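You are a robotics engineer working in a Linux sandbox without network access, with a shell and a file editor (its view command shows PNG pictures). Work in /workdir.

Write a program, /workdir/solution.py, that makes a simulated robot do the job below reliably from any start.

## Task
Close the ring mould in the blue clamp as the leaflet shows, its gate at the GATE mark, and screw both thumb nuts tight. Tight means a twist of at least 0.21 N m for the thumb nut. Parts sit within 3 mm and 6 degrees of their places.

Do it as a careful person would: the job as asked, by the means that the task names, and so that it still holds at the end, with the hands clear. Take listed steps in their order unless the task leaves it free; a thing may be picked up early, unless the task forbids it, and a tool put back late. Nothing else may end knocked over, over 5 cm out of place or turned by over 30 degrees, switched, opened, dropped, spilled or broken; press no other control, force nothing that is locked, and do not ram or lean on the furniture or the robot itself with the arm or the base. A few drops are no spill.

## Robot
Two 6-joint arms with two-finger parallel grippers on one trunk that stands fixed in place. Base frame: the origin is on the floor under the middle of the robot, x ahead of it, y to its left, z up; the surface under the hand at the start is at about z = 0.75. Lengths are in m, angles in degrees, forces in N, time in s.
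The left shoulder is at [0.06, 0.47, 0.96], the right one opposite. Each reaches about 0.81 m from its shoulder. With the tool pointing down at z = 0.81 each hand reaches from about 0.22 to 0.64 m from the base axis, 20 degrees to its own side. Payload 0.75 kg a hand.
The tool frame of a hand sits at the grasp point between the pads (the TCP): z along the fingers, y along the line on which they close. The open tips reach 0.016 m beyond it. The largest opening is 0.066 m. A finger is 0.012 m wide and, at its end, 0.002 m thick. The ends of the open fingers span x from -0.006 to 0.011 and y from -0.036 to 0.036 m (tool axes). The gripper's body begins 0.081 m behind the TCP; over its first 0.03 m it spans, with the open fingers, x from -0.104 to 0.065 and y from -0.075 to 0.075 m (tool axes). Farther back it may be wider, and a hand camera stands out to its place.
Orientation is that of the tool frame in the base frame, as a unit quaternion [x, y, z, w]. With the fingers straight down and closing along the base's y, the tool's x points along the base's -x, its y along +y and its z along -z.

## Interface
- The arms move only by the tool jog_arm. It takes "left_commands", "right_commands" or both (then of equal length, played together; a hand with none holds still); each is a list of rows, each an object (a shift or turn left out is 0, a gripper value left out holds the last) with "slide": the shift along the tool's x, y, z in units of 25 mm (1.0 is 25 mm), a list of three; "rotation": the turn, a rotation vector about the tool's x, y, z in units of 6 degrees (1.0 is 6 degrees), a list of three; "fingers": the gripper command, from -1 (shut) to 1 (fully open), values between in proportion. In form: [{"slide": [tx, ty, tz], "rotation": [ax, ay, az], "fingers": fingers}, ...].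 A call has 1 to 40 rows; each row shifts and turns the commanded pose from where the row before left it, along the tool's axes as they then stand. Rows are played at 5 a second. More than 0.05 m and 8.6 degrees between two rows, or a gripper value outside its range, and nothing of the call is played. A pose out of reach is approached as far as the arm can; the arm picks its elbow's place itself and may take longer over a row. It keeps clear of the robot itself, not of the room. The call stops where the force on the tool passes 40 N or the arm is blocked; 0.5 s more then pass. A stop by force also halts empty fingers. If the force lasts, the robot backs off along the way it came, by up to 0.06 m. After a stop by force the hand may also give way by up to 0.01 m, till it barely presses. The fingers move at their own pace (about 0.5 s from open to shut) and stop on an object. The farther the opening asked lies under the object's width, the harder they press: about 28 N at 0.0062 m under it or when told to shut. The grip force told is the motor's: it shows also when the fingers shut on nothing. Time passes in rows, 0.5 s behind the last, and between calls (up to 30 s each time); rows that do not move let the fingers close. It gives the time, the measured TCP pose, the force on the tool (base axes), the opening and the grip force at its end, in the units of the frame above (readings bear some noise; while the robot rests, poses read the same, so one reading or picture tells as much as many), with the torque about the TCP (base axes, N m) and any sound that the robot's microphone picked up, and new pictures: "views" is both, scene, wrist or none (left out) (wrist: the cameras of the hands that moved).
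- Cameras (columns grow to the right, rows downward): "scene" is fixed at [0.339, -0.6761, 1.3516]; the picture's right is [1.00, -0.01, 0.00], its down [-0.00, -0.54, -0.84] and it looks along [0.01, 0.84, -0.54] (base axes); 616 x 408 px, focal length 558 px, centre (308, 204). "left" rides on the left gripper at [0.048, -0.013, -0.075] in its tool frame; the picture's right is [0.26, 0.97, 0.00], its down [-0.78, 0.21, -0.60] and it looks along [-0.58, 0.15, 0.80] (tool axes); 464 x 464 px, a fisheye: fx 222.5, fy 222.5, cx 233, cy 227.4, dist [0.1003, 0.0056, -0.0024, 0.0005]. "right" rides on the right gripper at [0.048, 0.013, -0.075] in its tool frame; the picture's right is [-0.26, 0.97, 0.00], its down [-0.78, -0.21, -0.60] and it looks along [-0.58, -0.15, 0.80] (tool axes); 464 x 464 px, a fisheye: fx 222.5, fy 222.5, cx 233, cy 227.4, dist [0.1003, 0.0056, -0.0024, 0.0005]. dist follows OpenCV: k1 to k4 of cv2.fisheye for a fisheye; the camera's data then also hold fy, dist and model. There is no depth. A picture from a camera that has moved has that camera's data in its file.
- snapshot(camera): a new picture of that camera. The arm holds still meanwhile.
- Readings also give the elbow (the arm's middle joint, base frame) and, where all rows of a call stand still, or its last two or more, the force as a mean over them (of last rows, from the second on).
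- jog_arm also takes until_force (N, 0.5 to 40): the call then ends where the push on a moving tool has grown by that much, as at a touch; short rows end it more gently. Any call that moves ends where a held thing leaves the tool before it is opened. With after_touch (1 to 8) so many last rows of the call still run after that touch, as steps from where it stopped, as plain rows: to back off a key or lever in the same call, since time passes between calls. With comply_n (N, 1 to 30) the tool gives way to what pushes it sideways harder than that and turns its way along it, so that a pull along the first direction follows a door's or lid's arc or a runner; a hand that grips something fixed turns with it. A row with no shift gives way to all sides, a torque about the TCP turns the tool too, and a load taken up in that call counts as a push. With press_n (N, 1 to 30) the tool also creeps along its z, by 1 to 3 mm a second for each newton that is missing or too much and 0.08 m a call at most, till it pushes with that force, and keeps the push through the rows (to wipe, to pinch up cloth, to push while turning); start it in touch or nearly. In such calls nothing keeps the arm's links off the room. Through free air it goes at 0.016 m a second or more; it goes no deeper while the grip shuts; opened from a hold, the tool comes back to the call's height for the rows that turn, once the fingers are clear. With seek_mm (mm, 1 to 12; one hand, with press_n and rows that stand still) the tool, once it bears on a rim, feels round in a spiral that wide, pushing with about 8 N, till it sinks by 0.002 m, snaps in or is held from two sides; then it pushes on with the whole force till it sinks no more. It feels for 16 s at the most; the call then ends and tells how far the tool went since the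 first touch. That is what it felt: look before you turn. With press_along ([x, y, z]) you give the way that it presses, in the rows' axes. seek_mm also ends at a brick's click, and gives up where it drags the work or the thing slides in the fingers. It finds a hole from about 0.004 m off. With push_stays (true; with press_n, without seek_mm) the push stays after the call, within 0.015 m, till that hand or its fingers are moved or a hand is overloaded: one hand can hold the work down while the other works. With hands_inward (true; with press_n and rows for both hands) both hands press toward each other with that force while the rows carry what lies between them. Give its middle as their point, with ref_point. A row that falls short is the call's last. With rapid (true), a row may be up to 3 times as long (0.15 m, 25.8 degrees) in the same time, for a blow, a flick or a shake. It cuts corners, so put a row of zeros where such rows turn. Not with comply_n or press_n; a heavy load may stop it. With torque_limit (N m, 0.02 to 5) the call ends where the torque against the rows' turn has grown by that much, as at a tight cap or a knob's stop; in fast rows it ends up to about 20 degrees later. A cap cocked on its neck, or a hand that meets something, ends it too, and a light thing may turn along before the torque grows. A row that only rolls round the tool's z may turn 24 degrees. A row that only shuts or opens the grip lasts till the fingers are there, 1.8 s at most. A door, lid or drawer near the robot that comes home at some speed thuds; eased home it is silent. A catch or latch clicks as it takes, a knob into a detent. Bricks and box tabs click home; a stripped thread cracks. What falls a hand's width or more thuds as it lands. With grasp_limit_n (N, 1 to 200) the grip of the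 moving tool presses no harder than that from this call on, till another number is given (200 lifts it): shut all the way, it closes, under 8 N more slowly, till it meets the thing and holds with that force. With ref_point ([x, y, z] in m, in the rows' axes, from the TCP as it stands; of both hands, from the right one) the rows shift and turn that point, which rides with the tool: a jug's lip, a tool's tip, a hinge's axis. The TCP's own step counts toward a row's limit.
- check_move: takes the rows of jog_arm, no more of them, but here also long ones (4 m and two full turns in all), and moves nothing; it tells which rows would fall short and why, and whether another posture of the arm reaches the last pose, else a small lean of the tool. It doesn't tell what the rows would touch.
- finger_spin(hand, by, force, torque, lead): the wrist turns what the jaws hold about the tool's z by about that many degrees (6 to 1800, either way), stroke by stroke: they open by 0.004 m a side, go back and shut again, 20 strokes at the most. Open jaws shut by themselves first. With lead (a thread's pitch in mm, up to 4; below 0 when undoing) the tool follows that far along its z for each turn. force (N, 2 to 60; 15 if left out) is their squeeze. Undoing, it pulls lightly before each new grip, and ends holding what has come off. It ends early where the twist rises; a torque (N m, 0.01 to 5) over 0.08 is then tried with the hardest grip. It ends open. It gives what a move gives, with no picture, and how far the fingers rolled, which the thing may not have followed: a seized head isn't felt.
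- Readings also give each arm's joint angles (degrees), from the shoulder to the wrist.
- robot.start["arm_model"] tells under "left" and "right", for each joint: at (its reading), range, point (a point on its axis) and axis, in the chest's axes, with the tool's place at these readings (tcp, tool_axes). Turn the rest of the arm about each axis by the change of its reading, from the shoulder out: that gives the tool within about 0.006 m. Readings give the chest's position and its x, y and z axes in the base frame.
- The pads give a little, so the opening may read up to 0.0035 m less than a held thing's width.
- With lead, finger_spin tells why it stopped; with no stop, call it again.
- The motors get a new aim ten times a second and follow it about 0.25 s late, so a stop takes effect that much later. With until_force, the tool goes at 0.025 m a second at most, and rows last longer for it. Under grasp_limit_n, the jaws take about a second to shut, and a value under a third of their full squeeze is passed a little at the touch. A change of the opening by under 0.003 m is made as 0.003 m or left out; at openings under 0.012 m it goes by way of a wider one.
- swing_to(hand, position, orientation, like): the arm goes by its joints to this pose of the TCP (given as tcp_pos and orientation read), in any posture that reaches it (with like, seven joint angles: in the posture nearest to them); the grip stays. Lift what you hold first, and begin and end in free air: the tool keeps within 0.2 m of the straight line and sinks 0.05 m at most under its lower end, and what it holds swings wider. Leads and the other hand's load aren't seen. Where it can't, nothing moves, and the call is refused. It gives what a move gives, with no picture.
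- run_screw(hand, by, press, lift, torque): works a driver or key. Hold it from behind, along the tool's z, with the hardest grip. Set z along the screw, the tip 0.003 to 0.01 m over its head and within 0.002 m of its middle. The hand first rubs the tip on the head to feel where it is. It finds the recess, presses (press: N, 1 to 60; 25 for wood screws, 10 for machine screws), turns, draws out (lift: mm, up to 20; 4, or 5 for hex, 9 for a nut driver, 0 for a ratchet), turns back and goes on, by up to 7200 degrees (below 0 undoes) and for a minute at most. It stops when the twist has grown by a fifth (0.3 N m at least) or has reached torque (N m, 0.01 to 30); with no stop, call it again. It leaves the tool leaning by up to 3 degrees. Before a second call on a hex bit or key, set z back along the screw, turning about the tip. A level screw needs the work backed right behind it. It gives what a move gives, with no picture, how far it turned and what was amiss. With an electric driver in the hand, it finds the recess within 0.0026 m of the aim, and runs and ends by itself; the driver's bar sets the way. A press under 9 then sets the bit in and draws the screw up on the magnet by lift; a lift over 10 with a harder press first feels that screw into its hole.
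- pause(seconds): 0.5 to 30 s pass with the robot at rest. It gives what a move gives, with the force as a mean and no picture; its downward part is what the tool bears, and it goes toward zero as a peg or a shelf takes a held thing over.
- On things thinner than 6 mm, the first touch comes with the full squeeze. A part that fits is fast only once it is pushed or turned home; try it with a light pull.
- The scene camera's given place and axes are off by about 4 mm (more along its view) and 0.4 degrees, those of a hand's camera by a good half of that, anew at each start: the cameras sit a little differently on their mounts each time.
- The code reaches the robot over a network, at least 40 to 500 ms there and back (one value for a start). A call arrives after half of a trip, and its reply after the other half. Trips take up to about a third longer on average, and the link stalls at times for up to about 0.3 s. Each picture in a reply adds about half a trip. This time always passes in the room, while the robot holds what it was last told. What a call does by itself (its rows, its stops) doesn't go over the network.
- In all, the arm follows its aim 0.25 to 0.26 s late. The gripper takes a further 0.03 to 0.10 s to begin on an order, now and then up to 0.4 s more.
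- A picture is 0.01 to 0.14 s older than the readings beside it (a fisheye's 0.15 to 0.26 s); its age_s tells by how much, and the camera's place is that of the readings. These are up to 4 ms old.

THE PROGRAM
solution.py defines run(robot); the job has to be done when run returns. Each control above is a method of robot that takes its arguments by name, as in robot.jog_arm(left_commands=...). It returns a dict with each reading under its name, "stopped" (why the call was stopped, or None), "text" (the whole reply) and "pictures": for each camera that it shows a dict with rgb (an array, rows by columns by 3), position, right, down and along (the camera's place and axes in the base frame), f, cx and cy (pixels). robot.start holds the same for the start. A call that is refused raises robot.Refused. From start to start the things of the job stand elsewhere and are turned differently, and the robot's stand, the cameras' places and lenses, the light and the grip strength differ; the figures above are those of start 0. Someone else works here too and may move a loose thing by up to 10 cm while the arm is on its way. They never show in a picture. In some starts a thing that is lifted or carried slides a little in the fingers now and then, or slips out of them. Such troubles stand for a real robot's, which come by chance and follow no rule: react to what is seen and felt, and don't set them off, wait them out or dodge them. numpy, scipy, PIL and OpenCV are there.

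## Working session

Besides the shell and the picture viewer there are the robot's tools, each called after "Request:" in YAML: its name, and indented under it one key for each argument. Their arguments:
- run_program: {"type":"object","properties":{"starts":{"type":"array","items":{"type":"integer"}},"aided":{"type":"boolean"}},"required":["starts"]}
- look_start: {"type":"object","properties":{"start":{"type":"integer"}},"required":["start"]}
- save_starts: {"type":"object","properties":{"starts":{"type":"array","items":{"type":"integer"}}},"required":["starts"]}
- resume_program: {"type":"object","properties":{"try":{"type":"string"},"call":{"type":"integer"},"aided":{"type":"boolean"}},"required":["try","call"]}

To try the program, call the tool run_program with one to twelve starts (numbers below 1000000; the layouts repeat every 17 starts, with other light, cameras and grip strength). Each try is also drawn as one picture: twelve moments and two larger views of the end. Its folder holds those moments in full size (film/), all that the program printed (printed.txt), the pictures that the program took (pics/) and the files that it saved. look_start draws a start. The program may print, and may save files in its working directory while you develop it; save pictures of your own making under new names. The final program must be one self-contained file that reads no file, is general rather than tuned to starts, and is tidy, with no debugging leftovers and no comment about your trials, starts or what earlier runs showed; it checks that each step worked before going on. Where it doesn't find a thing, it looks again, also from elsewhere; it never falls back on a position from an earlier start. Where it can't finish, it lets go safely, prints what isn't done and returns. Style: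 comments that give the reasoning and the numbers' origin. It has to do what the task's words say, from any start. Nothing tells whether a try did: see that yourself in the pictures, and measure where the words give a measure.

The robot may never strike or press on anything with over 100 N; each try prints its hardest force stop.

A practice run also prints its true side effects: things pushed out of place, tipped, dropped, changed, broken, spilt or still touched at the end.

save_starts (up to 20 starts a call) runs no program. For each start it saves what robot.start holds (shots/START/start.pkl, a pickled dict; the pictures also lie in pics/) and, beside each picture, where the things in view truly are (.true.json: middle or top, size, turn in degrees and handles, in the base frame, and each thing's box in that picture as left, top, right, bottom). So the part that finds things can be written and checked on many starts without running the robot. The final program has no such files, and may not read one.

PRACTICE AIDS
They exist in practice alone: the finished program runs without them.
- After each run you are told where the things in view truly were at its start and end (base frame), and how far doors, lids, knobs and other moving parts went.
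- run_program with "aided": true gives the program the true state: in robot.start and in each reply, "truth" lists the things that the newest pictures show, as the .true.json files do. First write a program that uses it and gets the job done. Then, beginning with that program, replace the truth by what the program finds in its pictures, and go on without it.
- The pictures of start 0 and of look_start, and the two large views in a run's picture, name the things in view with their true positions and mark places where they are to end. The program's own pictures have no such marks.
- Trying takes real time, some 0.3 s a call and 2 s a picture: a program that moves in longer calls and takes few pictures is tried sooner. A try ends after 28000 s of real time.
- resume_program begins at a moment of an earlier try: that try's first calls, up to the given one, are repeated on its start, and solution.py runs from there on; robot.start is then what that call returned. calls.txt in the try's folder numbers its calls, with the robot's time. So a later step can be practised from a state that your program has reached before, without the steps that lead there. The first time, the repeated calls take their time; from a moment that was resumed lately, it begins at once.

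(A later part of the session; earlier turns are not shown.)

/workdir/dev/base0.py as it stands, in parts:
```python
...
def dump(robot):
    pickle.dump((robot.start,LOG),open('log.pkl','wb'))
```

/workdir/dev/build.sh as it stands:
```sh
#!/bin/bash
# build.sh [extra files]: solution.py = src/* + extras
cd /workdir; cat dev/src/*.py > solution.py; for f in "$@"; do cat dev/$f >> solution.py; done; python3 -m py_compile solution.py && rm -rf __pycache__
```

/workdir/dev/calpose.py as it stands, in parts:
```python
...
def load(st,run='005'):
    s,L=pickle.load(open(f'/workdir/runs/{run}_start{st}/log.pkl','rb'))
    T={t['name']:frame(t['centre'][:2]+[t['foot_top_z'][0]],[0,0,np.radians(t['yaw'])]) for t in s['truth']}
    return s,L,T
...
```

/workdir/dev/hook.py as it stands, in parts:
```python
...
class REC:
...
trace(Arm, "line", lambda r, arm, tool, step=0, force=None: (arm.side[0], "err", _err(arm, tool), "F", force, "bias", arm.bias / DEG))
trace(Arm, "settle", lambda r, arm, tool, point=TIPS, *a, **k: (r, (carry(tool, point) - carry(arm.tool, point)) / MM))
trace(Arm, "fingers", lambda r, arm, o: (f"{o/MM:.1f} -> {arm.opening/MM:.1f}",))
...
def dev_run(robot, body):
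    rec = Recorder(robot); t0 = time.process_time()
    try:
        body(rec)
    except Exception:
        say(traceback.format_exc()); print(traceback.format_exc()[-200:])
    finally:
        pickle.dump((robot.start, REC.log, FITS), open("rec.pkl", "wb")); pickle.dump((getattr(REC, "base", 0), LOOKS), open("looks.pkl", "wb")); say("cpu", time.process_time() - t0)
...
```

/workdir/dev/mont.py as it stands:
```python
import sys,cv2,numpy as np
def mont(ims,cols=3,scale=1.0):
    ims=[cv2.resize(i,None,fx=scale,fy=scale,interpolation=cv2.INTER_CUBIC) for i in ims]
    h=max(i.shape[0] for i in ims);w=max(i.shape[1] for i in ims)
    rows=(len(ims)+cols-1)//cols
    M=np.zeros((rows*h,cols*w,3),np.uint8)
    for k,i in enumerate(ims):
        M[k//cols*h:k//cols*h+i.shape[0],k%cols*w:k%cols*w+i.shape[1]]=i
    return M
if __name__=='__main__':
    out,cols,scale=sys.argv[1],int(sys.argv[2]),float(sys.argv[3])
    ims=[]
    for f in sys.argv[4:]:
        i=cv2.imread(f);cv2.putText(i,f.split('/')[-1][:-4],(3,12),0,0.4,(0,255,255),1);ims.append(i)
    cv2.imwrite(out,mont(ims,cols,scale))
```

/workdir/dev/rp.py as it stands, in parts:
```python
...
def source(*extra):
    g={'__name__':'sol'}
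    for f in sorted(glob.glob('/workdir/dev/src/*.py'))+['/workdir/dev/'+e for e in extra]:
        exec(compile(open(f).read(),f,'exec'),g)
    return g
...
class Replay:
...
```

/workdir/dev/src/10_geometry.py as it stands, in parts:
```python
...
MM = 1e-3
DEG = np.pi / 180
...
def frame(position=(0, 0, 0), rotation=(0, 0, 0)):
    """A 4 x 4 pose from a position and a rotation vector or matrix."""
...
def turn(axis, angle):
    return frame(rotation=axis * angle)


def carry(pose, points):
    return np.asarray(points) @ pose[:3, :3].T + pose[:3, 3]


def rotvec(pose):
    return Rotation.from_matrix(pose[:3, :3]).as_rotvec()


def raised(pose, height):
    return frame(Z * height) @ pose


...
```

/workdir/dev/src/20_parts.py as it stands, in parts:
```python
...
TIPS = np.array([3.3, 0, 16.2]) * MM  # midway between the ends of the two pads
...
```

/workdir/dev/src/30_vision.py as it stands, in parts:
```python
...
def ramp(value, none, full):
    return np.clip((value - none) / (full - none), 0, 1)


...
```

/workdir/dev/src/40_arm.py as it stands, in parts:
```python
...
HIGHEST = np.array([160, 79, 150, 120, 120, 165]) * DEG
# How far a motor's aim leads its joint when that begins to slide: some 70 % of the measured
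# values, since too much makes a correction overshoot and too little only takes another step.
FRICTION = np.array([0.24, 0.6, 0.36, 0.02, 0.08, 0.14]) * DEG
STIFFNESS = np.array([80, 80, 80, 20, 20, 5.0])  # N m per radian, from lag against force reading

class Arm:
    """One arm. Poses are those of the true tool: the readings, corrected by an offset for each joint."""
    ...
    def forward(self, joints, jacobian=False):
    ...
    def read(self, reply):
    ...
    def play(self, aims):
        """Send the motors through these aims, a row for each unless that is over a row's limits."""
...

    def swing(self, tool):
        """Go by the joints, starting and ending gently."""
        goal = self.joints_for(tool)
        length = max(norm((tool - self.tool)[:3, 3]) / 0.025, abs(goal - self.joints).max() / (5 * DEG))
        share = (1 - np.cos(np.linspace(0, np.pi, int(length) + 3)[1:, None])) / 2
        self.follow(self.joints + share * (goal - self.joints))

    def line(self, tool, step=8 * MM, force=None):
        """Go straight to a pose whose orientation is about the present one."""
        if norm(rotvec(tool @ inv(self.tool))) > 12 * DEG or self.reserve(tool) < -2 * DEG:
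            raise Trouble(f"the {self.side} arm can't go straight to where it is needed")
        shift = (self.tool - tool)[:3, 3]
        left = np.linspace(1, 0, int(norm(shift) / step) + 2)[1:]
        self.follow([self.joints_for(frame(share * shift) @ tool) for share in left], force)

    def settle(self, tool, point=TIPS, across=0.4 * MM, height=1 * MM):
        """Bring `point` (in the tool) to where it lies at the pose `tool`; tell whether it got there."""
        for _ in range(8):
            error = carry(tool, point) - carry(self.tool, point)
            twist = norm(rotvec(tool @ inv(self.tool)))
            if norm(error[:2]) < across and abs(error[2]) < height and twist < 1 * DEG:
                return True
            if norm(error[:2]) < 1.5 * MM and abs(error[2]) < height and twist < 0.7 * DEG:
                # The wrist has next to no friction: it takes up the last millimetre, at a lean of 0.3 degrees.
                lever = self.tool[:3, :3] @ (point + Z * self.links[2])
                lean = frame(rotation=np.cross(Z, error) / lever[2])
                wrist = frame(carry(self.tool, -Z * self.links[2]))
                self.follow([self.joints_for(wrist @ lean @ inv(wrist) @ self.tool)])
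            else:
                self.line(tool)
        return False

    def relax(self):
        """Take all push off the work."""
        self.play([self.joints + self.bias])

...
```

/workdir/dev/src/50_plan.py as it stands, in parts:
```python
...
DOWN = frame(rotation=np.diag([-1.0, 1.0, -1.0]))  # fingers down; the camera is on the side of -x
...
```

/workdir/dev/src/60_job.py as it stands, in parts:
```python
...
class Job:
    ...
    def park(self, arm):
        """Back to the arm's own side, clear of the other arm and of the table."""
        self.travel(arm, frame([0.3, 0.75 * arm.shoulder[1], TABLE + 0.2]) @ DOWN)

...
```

View /workdir/pics/m.png

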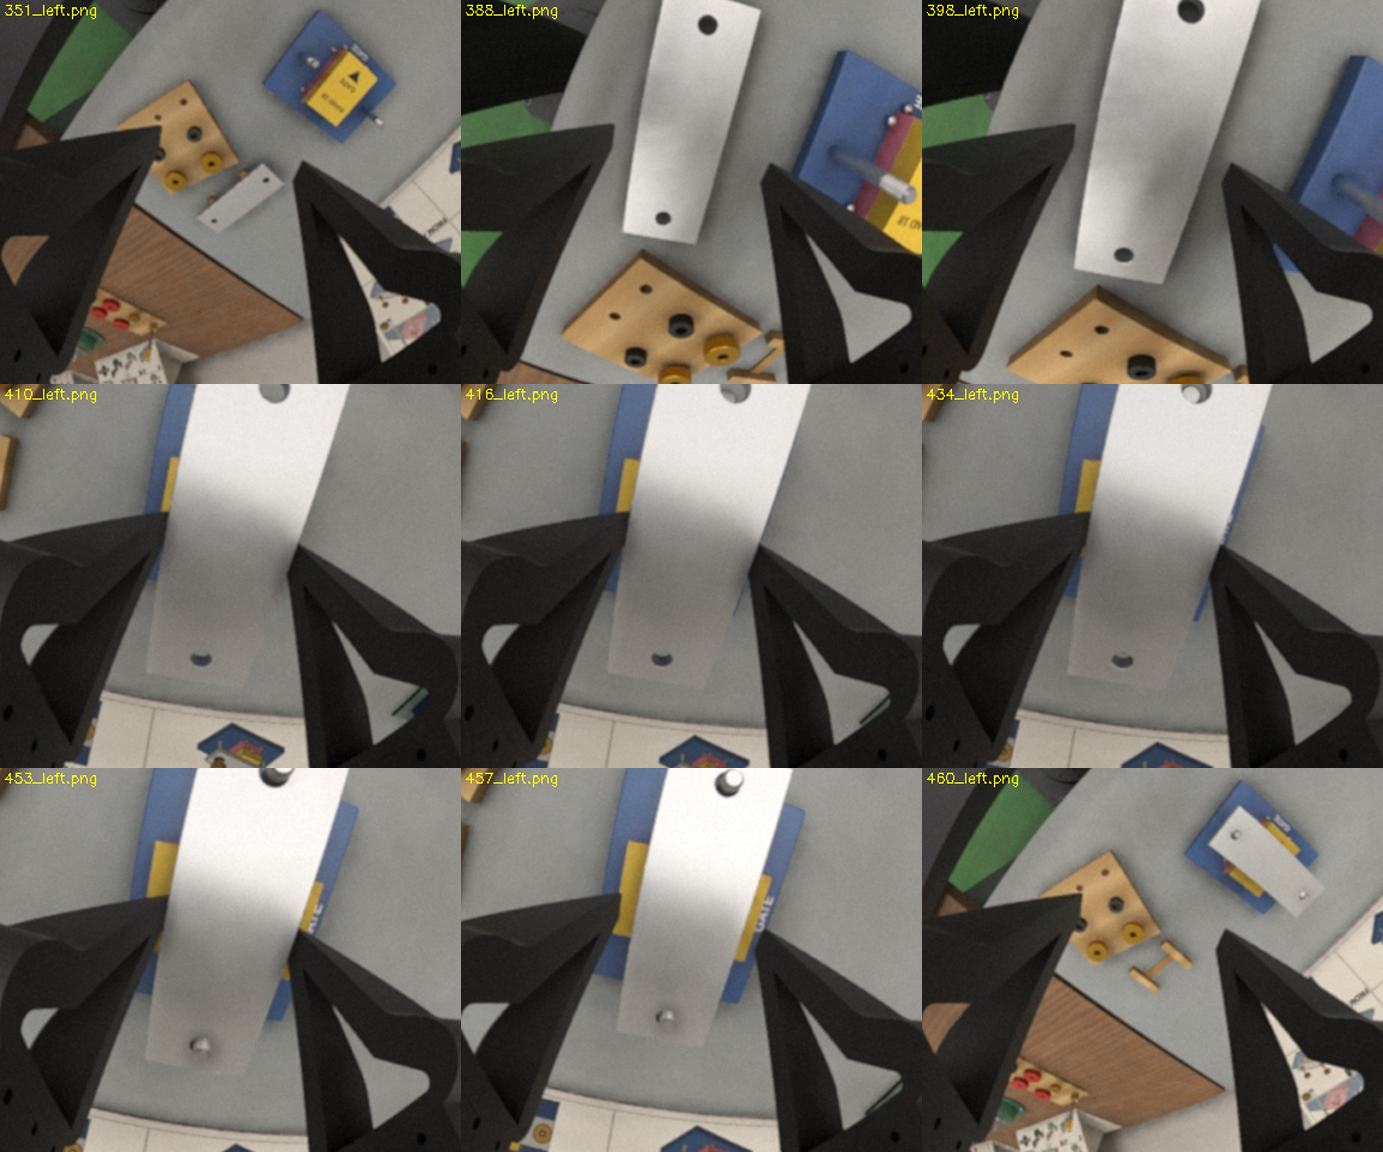

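```bash
cd /workdir; python3 - <<'E'
import cv2,glob,sys
sys.path.insert(0,'dev')
from mont import mont
def c(n,x,y,h=45,z=5):
    i=cv2.imread(f'runs/022_start0/pics/{n}_left.png');i=cv2.copyMakeBorder(i,60,60,60,60,0)[y-h+60:y+h+60,x-h+60:x+h+60];return cv2.resize(i,None,fx=z,fy=z,interpolation=cv2.INTER_CUBIC)
cv2.imwrite('pics/m.png',mont([c(388,385,205),c(416,268,60),c(434,268,60),c(453,270,58),c(457,265,70),c(453,208,290)],3,1))
E
```

```text
(no output)
```

View /workdir/pics/m.png

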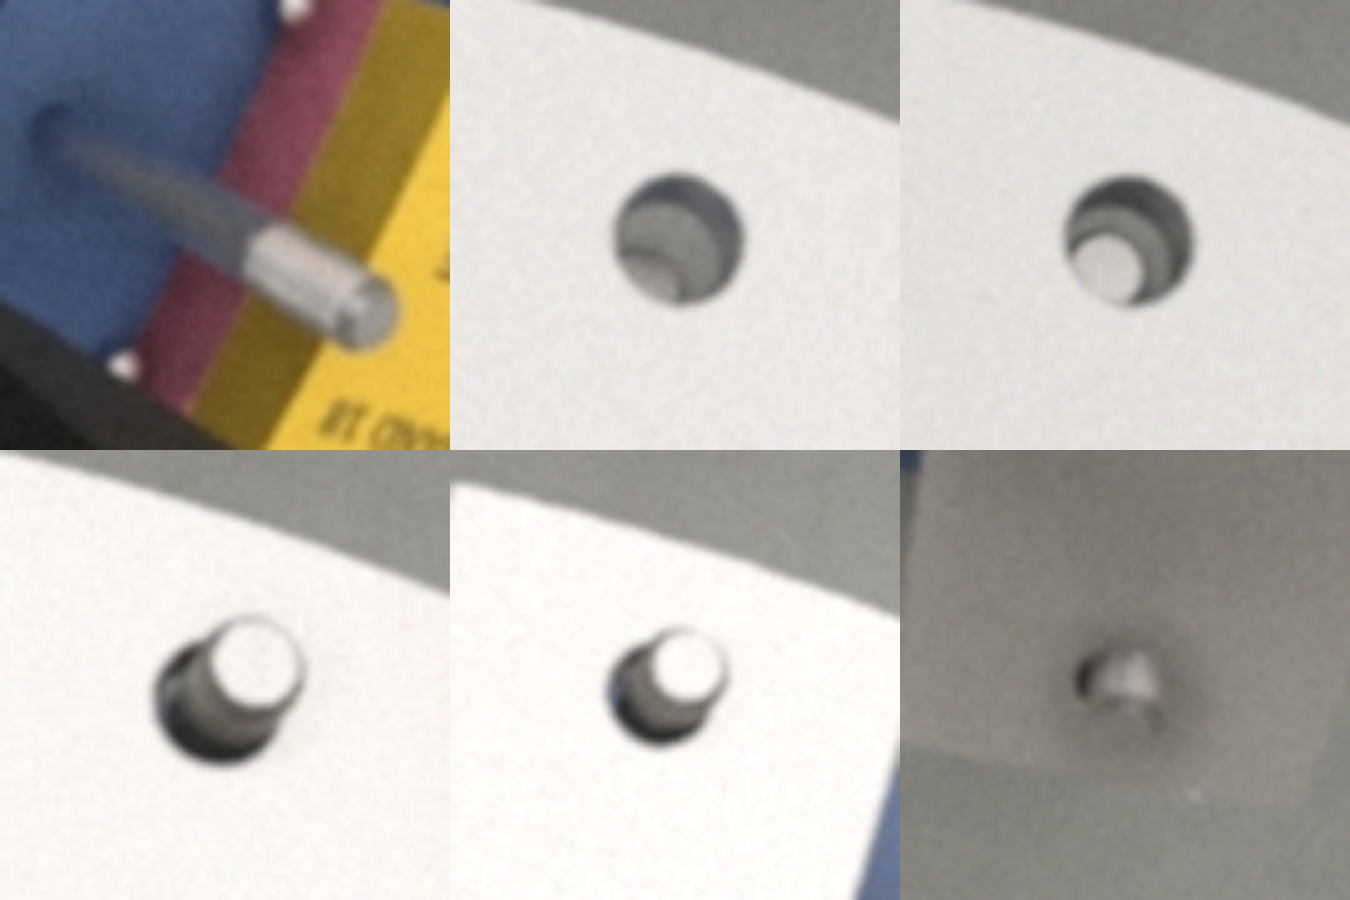

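```bash
cd /workdir; awk '/^\[105\]/,/^\[122\]/' runs/022_start0/dev.log | cut -c1-140 | grep -v "settle True";  awk '/^\[154\]/,/^\[164\]/' runs/022_start0/dev.log | cut -c1-140 | grep -v "settle True" | head -20; python3 - <<'E'
import sys;sys.path.insert(0,'dev')
from rp import *
s,log,f=pickle.load(open('runs/022_start0/rec.pkl','rb'))
for i in range(108-61,120-61):
    n,k,r=log[i];rows=k.get('left_commands');print(i+61,np.array(r['left_joint angles']),np.array(r['left_tcp_pos'])*1e3,len(rows),np.sum([x.get('slide',[0,0,0]) for x in rows],0)*25)
E
```

```text
[105] fingers 20.0 -> 20.3
[106]   fit locating pin share 1.00 match 0.82 score 0.56 [-2.07  0.79  0.03  0.04  0.   -0.  ]
[107] line l err [ 0.46 -0.77  2.13 -0.15 -0.01 -0.19] F None bias [ 0.06 -0.34  0.67 -0.41 -0.48  0.4 ]
[108]   fit locating pin share 1.00 match 0.66 score 0.49 [-0.75 -0.35  0.03  0.07  0.   -0.  ]
[109] line l err [ 0.6  -1.27  2.56 -0.06  0.17  0.  ] F None bias [ 0.06 -0.26  0.67 -0.6   0.    0.4 ]
[110] line l err [ 1.58 -2.34  3.84 -0.8  -0.22  0.09] F None bias [ 0.15 -0.26  0.59 -0.81 -0.26  0.48]
[111] line l err [-0.38 -0.52  2.26 -0.17 -0.27  0.27] F None bias [ 0.15 -0.61  0.59 -0.59 -0.44  0.24]
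[113] line l err [ 0.31 -2.75  1.8  -0.34 -0.31  0.07] F None bias [-0.   -0.61  0.59 -0.42 -0.04  0.01]
[114] line l err [ 0.82 -0.77  0.62 -0.23 -0.14 -0.02] F None bias [-0.   -0.61  0.52 -0.41 -0.23  0.01]
[119] settle False [-1.64  0.99 -2.77]
[121] fingers 0.0 -> 6.5
[122] line l err [-0.08  0.23  4.57 -0.11 -0.13  0.07] F None bias [-0.   -1.16  0.52 -0.5  -0.25 -0.02]
[154] fingers 20.0 -> 20.3
[155]   fit locating pin share 1.00 match 0.79 score 0.56 [-2.87  1.2   0.02  0.06  0.01  0.  ]
[156] line l err [ 1.16 -1.95  5.96 -0.32 -0.34 -0.21] F None bias [-0.07 -0.6   2.02 -0.48 -0.95 -0.15]
[157] line l err [ 1.32 -2.92  6.4  -0.63 -0.4   0.05] F None bias [-0.07 -0.83  1.31 -0.36 -0.74 -0.15]
[158] line l err [-0.74  0.79  1.31  0.03  0.25 -0.02] F None bias [-0.07 -1.12  1.31 -0.56 -0.62 -0.15]
[160]   fit locating pin share 1.00 match 0.59 score 0.42 [-0.25 -0.36  0.06  0.06  0.01 -0.  ]
[160] TROUBLE the locating pin isn't where it was seen
[161] line l err [ 0.62 -0.92  1.65 -0.14  0.01  0.35] F None bias [-0.07 -1.12  0.6  -0.51  0.07 -0.02]
[164]   fit locating pin share 1.00 match 0.57 score 0.45 [-0.18 -0.72 -0.   -0.07  0.03  0.  ]
108 [63.5 49.9  0.  60.9 -6.  61.1  0.5] [334.  -37.6 804.1] 1 [0 0 0]
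109 [63.5 51.6  0.  62.  -6.  58.2  0.5] [332.7 -37.6 782.9] 3 [ 3.93 -7.47 22.12]
110 [63.5 51.9  0.  61.5 -6.  59.1  0.4] [331.9 -36.4 781.7] 2 [-1.46  4.51 -2.06]
111 [63.3 51.9  0.  61.2 -5.5 58.9 -0.2] [333.7 -38.2 783.1] 2 [ -7.11   1.48 -11.71]
112 [63.3 51.9  0.  61.2 -5.5 58.3 -0.1] [334.6 -40.  783.5] 2 [-0.32 -0.63 -0.01]
113 [63.3 51.9  0.  61.9 -5.6 58.5  0. ] [333.  -36.  780.6] 2 [ 4.75 -3.86  2.46]
114 [63.5 51.9  0.  61.6 -5.8 58.5  0.4] [332.5 -38.  781.8] 2 [-0.35 -1.56  6.81]
115 [63.5 51.9  0.  61.6 -5.9 58.   0.4] [333.3 -40.  782.3] 2 [-1.03  0.33 -0.03]
116 [63.6 51.9  0.  61.6 -5.9 58.3  0.5] [332.5 -39.  782.1] 2 [ 1.07  0.49 -0.01]
117 [63.6 51.9  0.  61.4 -6.  58.2  0.5] [333.6 -39.7 782.6] 2 [-0.53  0.71 -0.02]
118 [63.6 51.9  0.  61.3 -6.2 58.8  0.7] [333.5 -38.2 783. ] 2 [ 1.39  0.06 -0.01]
119 [63.6 51.9  0.  60.9 -6.4 58.9  0.8] [334.9 -39.9 785.3] 2 [-0.51 -0.45 -0.02]
```

```bash
cd /workdir; cat > dev/exp_ik.py <<'E'
MODE = [0]
def follow(self, path, force=None):
    lead = np.clip(self.aim - self.joints - self.bias, -FRICTION, FRICTION)
    aims, last = [], self.joints
    for joints in path:
        lead = np.clip(lead + 12 * (joints - last), -FRICTION, FRICTION)
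        aims.append(joints + self.bias + lead); last = joints
    R = np.eye(6)[5] * DEG; m = MODE[0]
    if m == 0 and len(aims) == 1: aims.insert(0, aims[0] - np.eye(6)[1] * np.copysign(0.4 * DEG, lead[1]))
    if m == 1: aims[-1][5] += FRICTION[5] - lead[5]; aims[-1:] = [aims[-1] - 1.6 * R, aims[-1]]
    if m == 2: aims[-1][5] += FRICTION[5] - lead[5]; aims[-1:] = [aims[-1] - 1.6 * R, aims[-1], aims[-1] - 1.6 * R, aims[-1]]
    if m == 3:
        T = self.forward(aims[-1]); self.read(self.robot.swing_to(hand=self.side, position=T[:3, 3].tolist(), orientation=Rotation.from_matrix(T[:3, :3]).as_quat().tolist())); self.aim = aims[-1]
    else: self.play(aims)
    lag = self.aim - self.joints - self.bias
    OUT.append((m, self.aim.copy(), self.joints.copy(), path[-1], self.bias.copy(), self.reply["t"]))
    self.bias += lag - np.clip(lag, -FRICTION, FRICTION)
OUT = []
Arm.follow = follow
def body(robot):
    job = Job(robot); L = job.left; job.park(job.right)
    for q in ([-63, 58, 36, 6, 72, 0], [-45, 35, 85, 5, 55, -20]):
        for m in range(4):
            MODE[0] = 1; T = L.forward(np.array(q) * DEG); L.swing(raised(T, 0.02)); L.line(T)
            MODE[0] = m; rng = np.random.default_rng(1); errs = []; ns = []
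            for k in range(6):
                goal = frame(rng.normal(size=3) * [2, 2, 3] * MM) @ T; n = REC.n
                ok = L.settle(goal); ns.append(REC.n - n if ok else -1)
            print(q[2], m, ns)
    pickle.dump(OUT, open("out.pkl", "wb"))
def run(robot):
    dev_run(robot, body)
E
dev/build.sh hook.py exp_ik.py
```

```text
(no output)
```

Request:
run_program:
  starts: [0]
  aided: true

```text
start 0: the program ran to its end; ended at 410 s after 308 calls; force stops 0; side effects: none; picture: runs/023_start0/film.png
truly, at the start (base frame, m): mould clamp middle [0.437, 0.118, 0.788], turned -166.0 degrees; pink mould half middle [0.29, 0.145, 0.758], turned 114.0 degrees; brass core middle [0.318, -0.118, 0.772], turned -104.0 degrees; yellow mould half middle [0.457, 0.238, 0.758], turned 83.0 degrees; pressure plate middle [0.493, -0.088, 0.766], turned -87.0 degrees; locating pin middle [0.334, -0.039, 0.766], turned -104.0 degrees; spacer middle [0.372, -0.059, 0.767], turned -104.0 degrees; locating pin middle [0.324, -0.078, 0.766], turned -104.0 degrees; spacer middle [0.358, -0.117, 0.767], turned -104.0 degrees; thumb nut middle [0.416, -0.07, 0.77], turned -104.0 degrees; thumb nut middle [0.402, -0.128, 0.77], turned -104.0 degrees; fittings board middle [0.368, -0.089, 0.756], turned -104.0 degrees; plate rest middle [0.493, -0.088, 0.756], turned -87.0 degrees; mould leaflet middle [0.747, 0.174, 0.883], turned -75.0 degrees; ring case middle [0.44, 0.485, 0.769], turned -89.0 degrees; ring case middle [0.355, 0.485, 0.769], turned -94.0 degrees
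truly, at the end (base frame, m): mould clamp middle [0.437, 0.118, 0.788], turned -166.0 degrees; pink mould half middle [0.29, 0.145, 0.758], turned 114.0 degrees; brass core middle [0.318, -0.118, 0.772], turned -104.0 degrees; yellow mould half middle [0.457, 0.238, 0.758], turned 83.0 degrees; pressure plate middle [0.493, -0.088, 0.766], turned -87.0 degrees; locating pin middle [0.334, -0.039, 0.766], turned -104.0 degrees; spacer middle [0.372, -0.059, 0.767], turned -104.0 degrees; locating pin middle [0.324, -0.078, 0.766], turned -104.0 degrees; spacer middle [0.358, -0.117, 0.767], turned -104.0 degrees; thumb nut middle [0.416, -0.07, 0.77], turned -104.0 degrees; thumb nut middle [0.402, -0.128, 0.77], turned -104.0 degrees; fittings board middle [0.368, -0.089, 0.756], turned -104.0 degrees; plate rest middle [0.493, -0.088, 0.756], turned -87.0 degrees; ring case middle [0.355, 0.485, 0.769], turned -94.0 degrees; counterweight middle [0.525, -0.531, 0.767], turned -90.0 degrees; ring case middle [0.44, 0.485, 0.769], turned -89.0 degrees
36 0 [4, -1, 5, -1, -1, -1]
36 1 [7, 2, 5, 3, -1, -1]
36 2 [-1, 7, 4, -1, 4, 6]
36 3 [-1, -1, 7, -1, -1, -1]
85 0 [-1, -1, 5, -1, 1, 7]
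85 1 [6, 3, -1, -1, 4, 7]
85 2 [3, 2, 1, -1, -1, -1]
85 3 [2, -1, 6, -1, 2, 4]
```

```bash
cd /workdir; python3 - <<'E'
import pickle,numpy as np
np.set_printoptions(precision=2,suppress=True,linewidth=200,floatmode='fixed',sign=' ')
O=pickle.load(open('runs/023_start0/out.pkl','rb'));D=180/np.pi
def show(a,b):
    for i in range(a,b):
        m,aim,q,goal,bias,t=O[i];print(i,m,'daim',(aim-O[i-1][1])*D,'dq',(q-O[i-1][2])*D,'lag',(aim-q)*D)
idx=[i for i,o in enumerate(O) if o[0]==2 and o[2][2]>1];show(idx[0],idx[0]+24)
idx=[i for i,o in enumerate(O) if o[0]==3 and o[2][2]>1];show(idx[0],idx[0]+14)
E
```

```text
246 2 daim [ 0.70 -0.71  0.12 -0.22  0.36  0.24] dq [ 0.27  0.08 -0.06 -0.18  0.58  0.25] lag [ 0.26 -1.12 -0.04 -0.14 -0.11  0.40]
247 2 daim [-0.00  0.00  0.00  0.27 -0.08 -0.00] dq [ 0.06 -0.01 -0.00  0.35  0.20 -0.23] lag [ 0.20 -1.11 -0.04 -0.22 -0.39  0.63]
248 2 daim [ 0.00 -0.00 -0.00 -0.27 -0.28  0.11] dq [ 0.03 -0.03  0.12 -0.31 -0.54  0.17] lag [ 0.17 -1.09 -0.16 -0.18 -0.12  0.57]
249 2 daim [-0.66 -0.98  0.76 -0.08 -0.22 -0.33] dq [-0.22 -0.25  0.62 -0.35 -0.29  0.06] lag [-0.28 -1.81 -0.02  0.09 -0.05  0.18]
250 2 daim [-0.06 -0.27  0.02  0.31  0.23 -0.17] dq [-0.10 -0.28  0.04  0.37  0.17 -0.04] lag [-0.23 -1.81 -0.05  0.03  0.01  0.05]
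251 2 daim [ 0.56  1.47 -1.12 -0.08  0.18 -0.03] dq [ 0.10  0.21 -0.50 -0.01  0.30 -0.24] lag [ 0.23 -0.55 -0.67 -0.04 -0.10  0.26]
252 2 daim [ 0.08  0.34 -0.57 -0.09  0.29  0.09] dq [ 0.19  0.24 -0.62 -0.42  0.43  0.33] lag [ 0.13 -0.45 -0.62  0.28 -0.24  0.02]
253 2 daim [-0.48  0.10  0.72  0.33 -0.25 -0.03] dq [-0.20  0.27 -0.06  0.77 -0.07 -0.62] lag [-0.14 -0.63  0.16 -0.16 -0.42  0.60]
254 2 daim [-0.00 -0.00 -0.00 -0.19  0.21  0.10] dq [ 0.01  0.05  0.09 -0.41  0.32  0.81] lag [-0.15 -0.68  0.07  0.06 -0.53 -0.11]
255 2 daim [ 0.48 -1.20  0.18 -0.07 -0.50 -0.23] dq [ 0.20 -0.07  0.24 -0.06 -0.90 -0.39] lag [ 0.13 -1.81  0.01  0.04 -0.12  0.06]
256 2 daim [-0.48 -0.16 -0.72  0.04  0.40  0.00] dq [-0.36 -0.21 -0.23  0.51  0.47 -0.59] lag [ 0.00 -1.76 -0.48 -0.43 -0.19  0.65]
257 2 daim [ 0.00 -0.00 -0.00  0.18  0.21 -0.06] dq [ 0.04 -0.13  0.04 -0.17  0.27  0.26] lag [-0.03 -1.63 -0.51 -0.08 -0.25  0.34]
258 2 daim [ 0.48  1.20  0.60 -0.35 -0.37  0.51] dq [ 0.15  0.13  0.02 -0.20 -0.54  0.34] lag [ 0.30 -0.56  0.07 -0.23 -0.08  0.50]
259 2 daim [ 0.00 -0.00  0.00  0.08  0.28  0.12] dq [ 0.20  0.10  0.02 -0.30  0.39  0.59] lag [ 0.10 -0.66  0.04  0.15 -0.20  0.03]
260 2 daim [-0.64  0.15  0.64  0.25 -0.83 -0.73] dq [-0.49  0.08  0.57  0.39 -0.73 -1.20] lag [-0.05 -0.59  0.11  0.01 -0.30  0.50]
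261 2 daim [-0.00 -0.00 -0.00  0.24 -0.14 -0.11] dq [-0.01  0.08  0.14  0.28  0.06 -0.17] lag [-0.05 -0.68 -0.04 -0.03 -0.51  0.55]
262 2 daim [ 0.48 -1.20 -0.72 -0.42 -0.13  0.35] dq [ 0.16 -0.26 -0.07 -0.38 -0.71  0.46] lag [ 0.28 -1.62 -0.68 -0.07  0.07  0.44]
263 2 daim [-0.27  1.20 -0.12 -0.04  0.58 -0.00] dq [ 0.02  0.13 -0.36 -0.25  0.93  0.20] lag [-0.01 -0.55 -0.44  0.15 -0.28  0.24]
264 2 daim [-0.21  0.01  0.72  0.22 -0.35 -0.03] dq [ 0.03  0.04  0.14  0.34 -0.42  0.19] lag [-0.25 -0.58  0.14  0.02 -0.21  0.03]
265 2 daim [ 0.00 -0.00 -0.00 -0.32  0.30  0.46] dq [-0.06  0.04  0.16 -0.18  0.25  0.16] lag [-0.19 -0.62 -0.02 -0.11 -0.15  0.33]
266 2 daim [ 0.00 -0.00 -0.00  0.07 -0.44 -0.04] dq [-0.01  0.01 -0.01  0.18 -0.46  0.10] lag [-0.18 -0.63 -0.01 -0.22 -0.14  0.19]
267 2 daim [-0.01 -1.08 -0.62 -0.12  0.30 -0.61] dq [-0.02 -0.10 -0.08 -0.42  0.38 -0.83] lag [-0.18 -1.61 -0.55  0.07 -0.22  0.41]
268 2 daim [ 0.71  1.29 -0.47  0.25  0.24  0.41] dq [ 0.39  0.09 -0.29  0.44  0.16  0.28] lag [ 0.14 -0.41 -0.74 -0.12 -0.14  0.55]
269 2 daim [-0.48  0.13 -0.16 -0.19 -0.16  0.14] dq [-0.20  0.29 -0.27 -0.35 -0.21  0.45] lag [-0.14 -0.57 -0.62  0.04 -0.09  0.23]
278 3 daim [ 0.22 -1.31  0.12  0.07  0.30 -0.25] dq [ 0.16  0.04  0.12 -0.09  0.34  0.18] lag [ 0.23 -1.88  0.02  0.15 -0.11 -0.37]
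279 3 daim [-0.03 -0.15 -0.72  0.16 -0.16 -0.43] dq [ 0.03 -0.30  0.07  0.10 -0.12 -0.14] lag [ 0.18 -1.72 -0.78  0.20 -0.15 -0.67]
280 3 daim [-0.75 -0.43  1.23  0.10 -0.19 -0.63] dq [-0.23 -0.39  0.49  0.06 -0.07 -0.85] lag [-0.34 -1.76 -0.04  0.24 -0.27 -0.44]
281 3 daim [-0.00  0.00  0.00 -0.25  0.18  0.16] dq [-0.16 -0.03  0.11  0.02 -0.07 -0.18] lag [-0.19 -1.73 -0.16 -0.03 -0.02 -0.11]
282 3 daim [ 0.00  0.00  0.00  0.23 -0.22 -0.38] dq [-0.02 -0.02  0.04  0.00 -0.01 -0.02] lag [-0.17 -1.71 -0.20  0.19 -0.22 -0.46]
283 3 daim [ 0.00  0.00  0.00  0.24 -0.09 -0.13] dq [-0.01 -0.02  0.01  0.00  0.01 -0.01] lag [-0.16 -1.69 -0.21  0.43 -0.32 -0.58]
284 3 daim [ 0.00 -0.00  0.00  0.26 -0.11 -0.14] dq [ 0.00 -0.15  0.18  0.48 -0.60 -0.28] lag [-0.16 -1.54 -0.39  0.22  0.17 -0.44]
285 3 daim [ 0.39  1.20 -0.71 -0.47  0.63  0.85] dq [ 0.00  0.03 -0.00 -0.05  0.64  0.05] lag [ 0.22 -0.36 -1.10 -0.21  0.15  0.36]
286 3 daim [ 0.09  0.31 -0.33 -0.42 -0.15  0.66] dq [ 0.14  0.38 -0.50 -0.83  0.21  1.29] lag [ 0.17 -0.43 -0.93  0.21 -0.21 -0.28]
287 3 daim [-0.00 -0.00  0.00  0.27  0.18 -0.13] dq [ 0.09 -0.02 -0.05  0.68  0.02 -0.27] lag [ 0.08 -0.41 -0.88 -0.21 -0.05 -0.15]
288 3 daim [-0.40  0.27 -0.40 -0.29 -0.28 -0.40] dq [-0.11  0.22 -0.38 -0.24 -0.10 -0.45] lag [-0.21 -0.36 -0.91 -0.25 -0.23 -0.10]
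289 3 daim [ 0.00  0.00  0.00  0.10  0.47 -0.09] dq [-0.07  0.03 -0.12 -0.18  0.14 -0.19] lag [-0.14 -0.38 -0.79  0.03  0.10 -0.00]
290 3 daim [ 0.48 -0.26  0.72  0.14 -0.32  0.37] dq [ 0.03  0.03  0.04  0.17 -0.13  0.41] lag [ 0.31 -0.68 -0.11 -0.00 -0.10 -0.04]
291 3 daim [ 0.09 -0.70  0.27 -0.04 -0.03 -0.28] dq [ 0.12 -0.03  0.22  0.12 -0.14 -0.07] lag [ 0.28 -1.35 -0.07 -0.17  0.01 -0.25]
```

```bash
cd /workdir; python3 - <<'E'
import sys;sys.path.insert(0,'dev')
from rp import *
np.set_printoptions(precision=2,suppress=True,linewidth=200,floatmode='fixed',sign=' ')
g=source();R=Replay('023');A=g['Arm'](R,'left');D=180/np.pi
rows=[]
for n,k,r in R.log:
    A.read(r);j=np.array(r['left_joint angles']);j=np.array([-j[0],j[1],j[3],j[4],j[5],j[6]])
    rows.append(np.r_[A.joints*D,j,r['left_joint angles'][2]])
rows=np.array(rows)
print(R.log[250][2]['left_orientation'],R.log[250][2]['left_tcp_pos'],R.log[250][2]['left_joint angles'])
for i in range(248,262):print(rows[i,:6],rows[i,6:])
d=rows[160:,:6]-rows[160:,6:12]*[1,1,1,-1,1,-1];print(d.mean(0),d.std(0))
E
```

```text
[0.243, 0.968, 0.008, 0.057] [0.3878, 0.1615, 0.8633] [45.1, 23.1, 0.0, 97.0, -5.1, 54.9, 19.7]
[-44.80  34.89  85.13   5.06  54.94 -19.70] [-44.80  23.70  96.30  -5.00  55.10  19.60   0.00]
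[-45.02  34.64  85.75   4.71  54.65 -19.64] [-45.00  23.40  96.90  -4.70  54.70  19.60   0.00]
[-45.12  34.36  85.79   5.08  54.82 -19.68] [-45.10  23.10  97.00  -5.10  54.90  19.70   0.00]
[-45.02  34.57  85.29   5.07  55.11 -19.92] [-45.00  23.40  96.50  -5.10  55.20  20.00   0.00]
[-44.84  34.81  84.67   4.65  55.55 -19.59] [-44.80  23.60  95.90  -4.60  55.60  19.50   0.00]
[-45.04  35.09  84.61   5.41  55.47 -20.21] [-45.00  23.80  95.90  -5.40  55.40  20.10   0.00]
[-45.04  35.14  84.70   5.01  55.79 -19.40] [-45.00  23.90  95.90  -5.10  55.70  19.40   0.00]
[-44.83  35.07  84.94   4.95  54.89 -19.79] [-44.80  23.90  96.10  -4.80  54.90  19.60   0.00]
[-45.19  34.85  84.71   5.46  55.36 -20.39] [-45.10  23.60  96.00  -5.40  55.30  20.30   0.00]
[-45.15  34.73  84.75   5.29  55.64 -20.13] [-45.10  23.60  95.90  -5.30  55.80  20.10   0.00]
[-45.00  34.86  84.77   5.08  55.09 -19.79] [-45.00  23.60  96.00  -5.00  55.10  19.60   0.00]
[-44.81  34.96  84.79   4.79  55.49 -19.20] [-44.80  23.70  96.10  -4.80  55.50  19.10   0.00]
[-45.30  35.04  85.36   5.18  54.76 -20.40] [-45.30  23.80  96.70  -5.10  54.70  20.40   0.00]
[-45.30  35.12  85.51   5.46  54.82 -20.56] [-45.30  23.90  96.80  -5.40  54.90  20.40   0.00]
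[ -0.02  11.21 -11.21   0.02  -0.04  -0.07] [ 0.04  0.05  0.06  0.06  0.07  0.08]
```

```bash
cd /workdir; cat > dev/exp_ik.py <<'E'
OUT = []
def body(robot):
    job = Job(robot); L = job.left; job.park(job.right)
    q = np.array([-45, 35, 85, 5, 55, -20]) * DEG
    T = L.forward(q); L.swing(raised(T, 0.02)); L.line(T); a = L.aim.copy(); I = np.eye(6) * DEG
    def rec(tag): OUT.append((tag, L.aim.copy(), L.joints.copy()))
    for tag, d in (("still", 0 * I[5]), ("roll.3", .3 * I[5]), ("roll1.6", 1.6 * I[5]), ("roll7", 7 * I[5]), ("sh.4", .4 * I[1]), ("pitch2", 2 * I[4]), ("waist5", 5 * I[0])):
        for k in range(10):
            L.play([a - d, a]); rec(tag)
    for k in range(10):
        L.play([a - 1.6 * I[5], a, a, a, a, a]); rec("roll+wait")
    for k in range(20):
        L.play([a + 0.1 * k * I[4]]); rec("ramp")
    pickle.dump(OUT, open("out.pkl", "wb"))
def run(robot):
    dev_run(robot, body)
E
dev/build.sh hook.py exp_ik.py
```

```text
(no output)
```

Request:
run_program:
  starts: [0]
  aided: true

```text
start 0: the program ran to its end; ended at 136 s after 103 calls; force stops 0; side effects: none; picture: runs/024_start0/film.png
truly, at the start (base frame, m): mould clamp middle [0.437, 0.118, 0.788], turned -166.0 degrees; pink mould half middle [0.29, 0.145, 0.758], turned 114.0 degrees; brass core middle [0.318, -0.118, 0.772], turned -104.0 degrees; yellow mould half middle [0.457, 0.238, 0.758], turned 83.0 degrees; pressure plate middle [0.493, -0.088, 0.766], turned -87.0 degrees; locating pin middle [0.334, -0.039, 0.766], turned -104.0 degrees; spacer middle [0.372, -0.059, 0.767], turned -104.0 degrees; locating pin middle [0.324, -0.078, 0.766], turned -104.0 degrees; spacer middle [0.358, -0.117, 0.767], turned -104.0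 degrees; thumb nut middle [0.416, -0.07, 0.77], turned -104.0 degrees; thumb nut middle [0.402, -0.128, 0.77], turned -104.0 degrees; fittings board middle [0.368, -0.089, 0.756], turned -104.0 degrees; plate rest middle [0.493, -0.088, 0.756], turned -87.0 degrees; mould leaflet middle [0.747, 0.174, 0.883], turned -75.0 degrees; ring case middle [0.44, 0.485, 0.769], turned -89.0 degrees; ring case middle [0.355, 0.485, 0.769], turned -94.0 degrees
truly, at the end (base frame, m): mould clamp middle [0.437, 0.118, 0.788], turned -166.0 degrees; pink mould half middle [0.29, 0.145, 0.758], turned 114.0 degrees; brass core middle [0.318, -0.118, 0.772], turned -104.0 degrees; yellow mould half middle [0.457, 0.238, 0.758], turned 83.0 degrees; pressure plate middle [0.493, -0.088, 0.766], turned -87.0 degrees; locating pin middle [0.334, -0.039, 0.766], turned -104.0 degrees; spacer middle [0.372, -0.059, 0.767], turned -104.0 degrees; locating pin middle [0.324, -0.078, 0.766], turned -104.0 degrees; spacer middle [0.358, -0.117, 0.767], turned -104.0 degrees; thumb nut middle [0.416, -0.07, 0.77], turned -104.0 degrees; thumb nut middle [0.402, -0.128, 0.77], turned -104.0 degrees; fittings board middle [0.368, -0.089, 0.756], turned -104.0 degrees; plate rest middle [0.493, -0.088, 0.756], turned -87.0 degrees; ring case middle [0.355, 0.485, 0.769], turned -94.0 degrees; ring case middle [0.44, 0.485, 0.769], turned -89.0 degrees; counterweight middle [0.525, -0.531, 0.767], turned -90.0 degrees
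```

```bash
cd /workdir; python3 - <<'E'
import pickle,numpy as np,itertools
np.set_printoptions(precision=2,suppress=True,linewidth=200,floatmode='fixed',sign=' ')
O=pickle.load(open('runs/024_start0/out.pkl','rb'));D=180/np.pi
for tag,g in itertools.groupby(O,lambda o:o[0]):
    l=np.array([(o[1]-o[2])*D for o in g]);print(tag,'mean',l.mean(0),'std',l.std(0))
    if tag in('ramp','roll1.6','still'):print(l.T)
E
```

```text
still mean [-0.22  0.47  0.33  0.10 -0.16 -0.19] std [ 0.02  0.06  0.06  0.03  0.07  0.06]
[[-0.24 -0.23 -0.22 -0.25 -0.25 -0.24 -0.23 -0.22 -0.19 -0.18]
 [ 0.53  0.54  0.53  0.48  0.47  0.46  0.46  0.46  0.37  0.36]
 [ 0.44  0.36  0.33  0.39  0.36  0.33  0.24  0.21  0.33  0.30]
 [ 0.06  0.05  0.05  0.13  0.13  0.13  0.12  0.12  0.08  0.08]
 [-0.24 -0.17 -0.13 -0.23 -0.19 -0.15 -0.05 -0.03 -0.22 -0.18]
 [-0.14 -0.12 -0.11 -0.19 -0.18 -0.17 -0.29 -0.28 -0.24 -0.22]]
roll.3 mean [-0.17  0.36  0.22  0.11 -0.15 -0.21] std [ 0.01  0.02  0.04  0.04  0.04  0.01]
roll1.6 mean [-0.13  0.27  0.00 -0.01  0.08  0.35] std [ 0.03  0.04  0.08  0.13  0.18  0.19]
[[-0.17 -0.10 -0.14 -0.15 -0.14 -0.15 -0.13 -0.09 -0.16 -0.09]
 [ 0.33  0.26  0.25  0.27  0.25  0.27  0.32  0.33  0.22  0.23]
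 [ 0.10  0.13  0.07 -0.00  0.03 -0.04 -0.10 -0.14  0.01 -0.03]
 [ 0.13  0.08  0.07 -0.01  0.07  0.12 -0.29  0.05 -0.09 -0.17]
 [-0.06 -0.19 -0.11  0.03 -0.07  0.15  0.20  0.42  0.17  0.30]
 [ 0.03  0.23  0.32  0.49  0.34  0.07  0.67  0.54  0.40  0.41]]
roll7 mean [-0.10  0.28 -0.08  0.06  0.13  0.35] std [ 0.02  0.03  0.03  0.13  0.14  0.18]
sh.4 mean [-0.07  0.21 -0.05  0.18  0.01  0.08] std [ 0.03  0.03  0.06  0.05  0.14  0.09]
pitch2 mean [-0.06  0.21 -0.04 -0.02  0.33  0.09] std [ 0.02  0.03  0.06  0.11  0.21  0.09]
waist5 mean [ 0.01  0.17 -0.24 -0.01  0.30  0.05] std [ 0.13  0.04  0.13  0.09  0.25  0.10]
roll+wait mean [-0.02  0.12 -0.13  0.03  0.24  0.30] std [ 0.03  0.04  0.09  0.21  0.19  0.35]
ramp mean [-0.01  0.09 -0.14  0.14  0.37 -0.04] std [ 0.02  0.03  0.05  0.03  0.18  0.20]
[[ 0.02  0.02  0.02  0.00 -0.04 -0.02 -0.02 -0.01 -0.02 -0.02 -0.03 -0.03 -0.03 -0.04 -0.01 -0.01 -0.01 -0.02 -0.03 -0.03]
 [ 0.11  0.11  0.09  0.11  0.12  0.11  0.08  0.05  0.06  0.08  0.07  0.07  0.06  0.07  0.13  0.10  0.09  0.15  0.10  0.10]
 [-0.15 -0.15 -0.12 -0.15 -0.19 -0.17 -0.13 -0.02 -0.04 -0.16 -0.13 -0.13 -0.13 -0.15 -0.22 -0.18 -0.14 -0.22 -0.14 -0.14]
 [ 0.12  0.12  0.12  0.16  0.23  0.15  0.15  0.15  0.15  0.11  0.15  0.15  0.15  0.15  0.11  0.11  0.11  0.19  0.15  0.15]
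 [ 0.15  0.25  0.33  0.60  0.08  0.27  0.35  0.38  0.49  0.12  0.35  0.45  0.57  0.68  0.22  0.30  0.37  0.82  0.31  0.41]
 [ 0.36  0.36  0.36  0.32 -0.23 -0.16 -0.16 -0.15 -0.16 -0.16 -0.18 -0.18 -0.18 -0.19 -0.05 -0.05 -0.05 -0.20 -0.10 -0.10]]
```

```bash
cd /workdir; cat > dev/an7.py <<'E'
import sys;sys.path.insert(0,'/workdir/dev')
from rp import *
np.set_printoptions(precision=2,suppress=True,linewidth=200,floatmode='fixed',sign=' ')
os.chdir('/tmp/rp');g=source('hook.py','exp.py');R=Replay('022');A=g['Arm'];f=A.follow;D=[]
def follow(s,path,force=None):
    q0=s.joints.copy();f(s,path,force);D.append((s.side,s.aim.copy(),s.joints.copy(),q0 if len(path)<2 else path[-2],q0,s.held and s.held.name,force is None))
A.follow=follow
try:g['run'](R)
except End:pass
pickle.dump(D,open('/workdir/dev/follow.pkl','wb'))
E
python3 dev/an7.py >/dev/null; python3 - <<'E'
import pickle,numpy as np
np.set_printoptions(precision=2,suppress=True,linewidth=200,floatmode='fixed',sign=' ')
D=[d for d in pickle.load(open('/workdir/dev/follow.pkl','rb')) if d[0]=='left' and d[6]];K=180/np.pi
aim,q,qp,q0=(np.array([d[k] for d in D])*K for k in(1,2,3,4));lag=aim-q;held=[d[5] for d in D];print(len(D))
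pl=np.array([h=='pressure plate' for h in held])*1.;r=np.radians(q)
for j in range(6):
    mv=abs(q-q0)[:,j]>(.3 if j<3 else 0);s=np.sign(q-q0)[:,j]
    F=np.c_[s,np.ones(len(q)),np.sin(r[:,1]),np.sin(r[:,1]+r[:,2]),np.sin(r[:,1]+r[:,2]+r[:,4]),np.cos(r[:,5]),np.sin(r[:,5]),pl]
    for cols in([0,1,7],range(8)):
        M=F[mv][:,list(cols)];c=np.linalg.lstsq(M,lag[mv,j],rcond=None)[0];print(j,mv.sum(),c,'res',np.round((lag[mv,j]-M@c).std(),2))
E
```

```text
191
0 30 [ 0.19  0.04 -0.02] res 0.1
0 30 [ 0.14  0.86 -0.14 -0.87  0.30  0.06 -0.01  0.16] res 0.08
1 94 [ 0.68 -0.68 -0.65] res 0.49
1 94 [ 0.79  2.12 -1.47 -1.96 -0.20  0.01  0.02 -0.41] res 0.29
2 124 [ 0.24  0.73  0.54] res 0.6
2 124 [ 0.35 -3.17  1.65  2.83 -0.05  0.09 -0.01  0.28] res 0.43
3 191 [-0.01 -0.11  0.03] res 0.38
3 191 [ 0.02  2.77 -1.06 -2.29  0.42 -0.09 -0.12  0.29] res 0.22
4 191 [-0.02 -0.21 -0.14] res 0.43
4 191 [ 0.04  1.55 -1.58 -0.57 -0.44 -0.00  0.03 -0.09] res 0.29
5 191 [ 0.11 -0.13  0.05] res 0.28
5 191 [ 0.10 -1.05  0.26  0.88 -0.28 -0.04  0.12 -0.03] res 0.26
```

```bash
cd /workdir; cp dev/src/40_arm.py dev/old_arm.py; python3 - <<'E'
f='dev/src/40_arm.py';s=open(f).read()
a=s.index("# How far a motor's aim leads");b=s.index("STIFFNESS =")
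s=s[:a]+'''# How far a motor's aim leads its joint while that slides, from the lag in either direction.
FRICTION = np.array([0.2, 0.75, 0.38, 0.02, 0.04, 0.1]) * DEG
'''+s[b:]
a=s.index("        lead = np.clip(self.aim - self.joints - self.bias");b=s.index("    def swing(")
s=s[:a]+'''        start = self.joints
        push = 0 if force is None else self.forward(start, True).T @ force / STIFFNESS
        leads = np.clip(5 * np.diff([start, *path], axis=0), -FRICTION, FRICTION)
        aims = list(path + leads + self.bias + push)
        if len(aims) == 1:
            # The robot passes over changes of under 1.5 mm, so a small one goes by way of
            # a detour that stays within the shoulder's friction and moves nothing.
            aims.insert(0, aims[0] - np.eye(6)[1] * np.copysign(0.5 * DEG, leads[0, 1]))
        self.play(aims)
        if force is None:
            # Each move ends with a scatter of some 0.2 degrees, so short ones only count in part.
            travel, lag = self.joints - start, self.aim - self.joints - self.bias
            friction = np.clip(lag + 5 * travel * (travel * leads[-1] > 0), -FRICTION, FRICTION)
            self.bias += (0.35 + 0.5 * ramp(abs(travel).max(), 0, 15 * DEG)) * (lag - friction)

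'''+s[b:]
a=s.index("    def settle(");b=s.index("    def relax(")
s=s[:a]+'''    def steer(self, tool, force=None):
        """Go to a pose nearby, leaning the hand about its load to take up the last 1.5 mm.

        The wrist has next to no friction and does that better than the arm's joints can.
        """
        wrist, pivot = -Z * self.links[2], carry(tool, self.point())
        gap = (carry(self.tool, wrist) - carry(tool, wrist)) * [1, 1, 0]
        gap *= min(1, 1.5 * MM / (norm(gap) + 1e-9)) * (norm(gap) < 4 * MM)
        lever = carry(tool, wrist) - pivot
        self.line(frame(pivot, np.cross(lever, gap) / (lever @ lever)) @ frame(-pivot) @ tool, force=force)

    def point(self):
        """What is being aimed, in the tool: the held part's underside, or the fingertips."""
        return self.grip[:3, 3] if self.held else TIPS

    def settle(self, tool, across=0.8 * MM, height=1 * MM):
        """Correct the pose until it is right within these bounds; tell whether it is."""
        for _ in range(8):
            error = carry(tool, self.point()) - carry(self.tool, self.point())
            if norm(error[:2]) < across and abs(error[2]) < height and norm(rotvec(tool @ inv(self.tool))) < 1 * DEG:
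                return True
            self.steer(tool)
        return False

'''+s[b:]
open(f,'w').write(s)
s=open('dev/hook.py').read()
s=s.replace('lambda r, arm, tool, point=TIPS, *a, **k: (r, (carry(tool, point) - carry(arm.tool, point)) / MM))','lambda r, arm, tool, *a, **k: (r, (carry(tool, arm.point()) - carry(arm.tool, arm.point())) / MM))')
open('dev/hook.py','w').write(s)
E
cat > dev/exp_ik.py <<'E'
def body(robot):
    job = Job(robot); L = job.left; job.park(job.right); rng = np.random.default_rng(1); E = {0: [], 1: []}; N = []
    for k in range(24):
        r, a, lean = rng.uniform(.42, .6), rng.uniform(-65, -35) * DEG, rng.choice([0, 10, 20])
        if r > .57: lean = max(lean, 10)
        T = frame([*(L.shoulder[:2] + r * np.array([np.cos(a), np.sin(a)])), .87], Z * a) @ turn(Y, -lean * DEG) @ turn(Z, rng.uniform(-1, 1)) @ DOWN
        L.swing(raised(T, 0.02)); n = REC.n
        L.settle(raised(T, .008), 1.2 * MM, 1 * MM); ok = L.settle(T); N.append(REC.n - n if ok else -1); es = []
        for i in range(4):
            G = raised(T, L.tool[2, 3] - T[2, 3] - 3 * MM)
            (L.steer if k % 2 else L.line)(G, force=0 * Z); es.append((carry(G, TIPS) - carry(L.tool, TIPS)) / MM)
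        E[k % 2].append(es)
    print(N)
    for m in E:
        e = np.array(E[m]); print(m, np.sqrt((e[..., :2] ** 2).sum(2).mean(0)), norm(e[..., :2], axis=2).max(0), e[..., 2].mean(0), e[..., 2].std(0))
def run(robot):
    dev_run(robot, body)
E
dev/build.sh hook.py exp_ik.py
```

```text
(no output)
```

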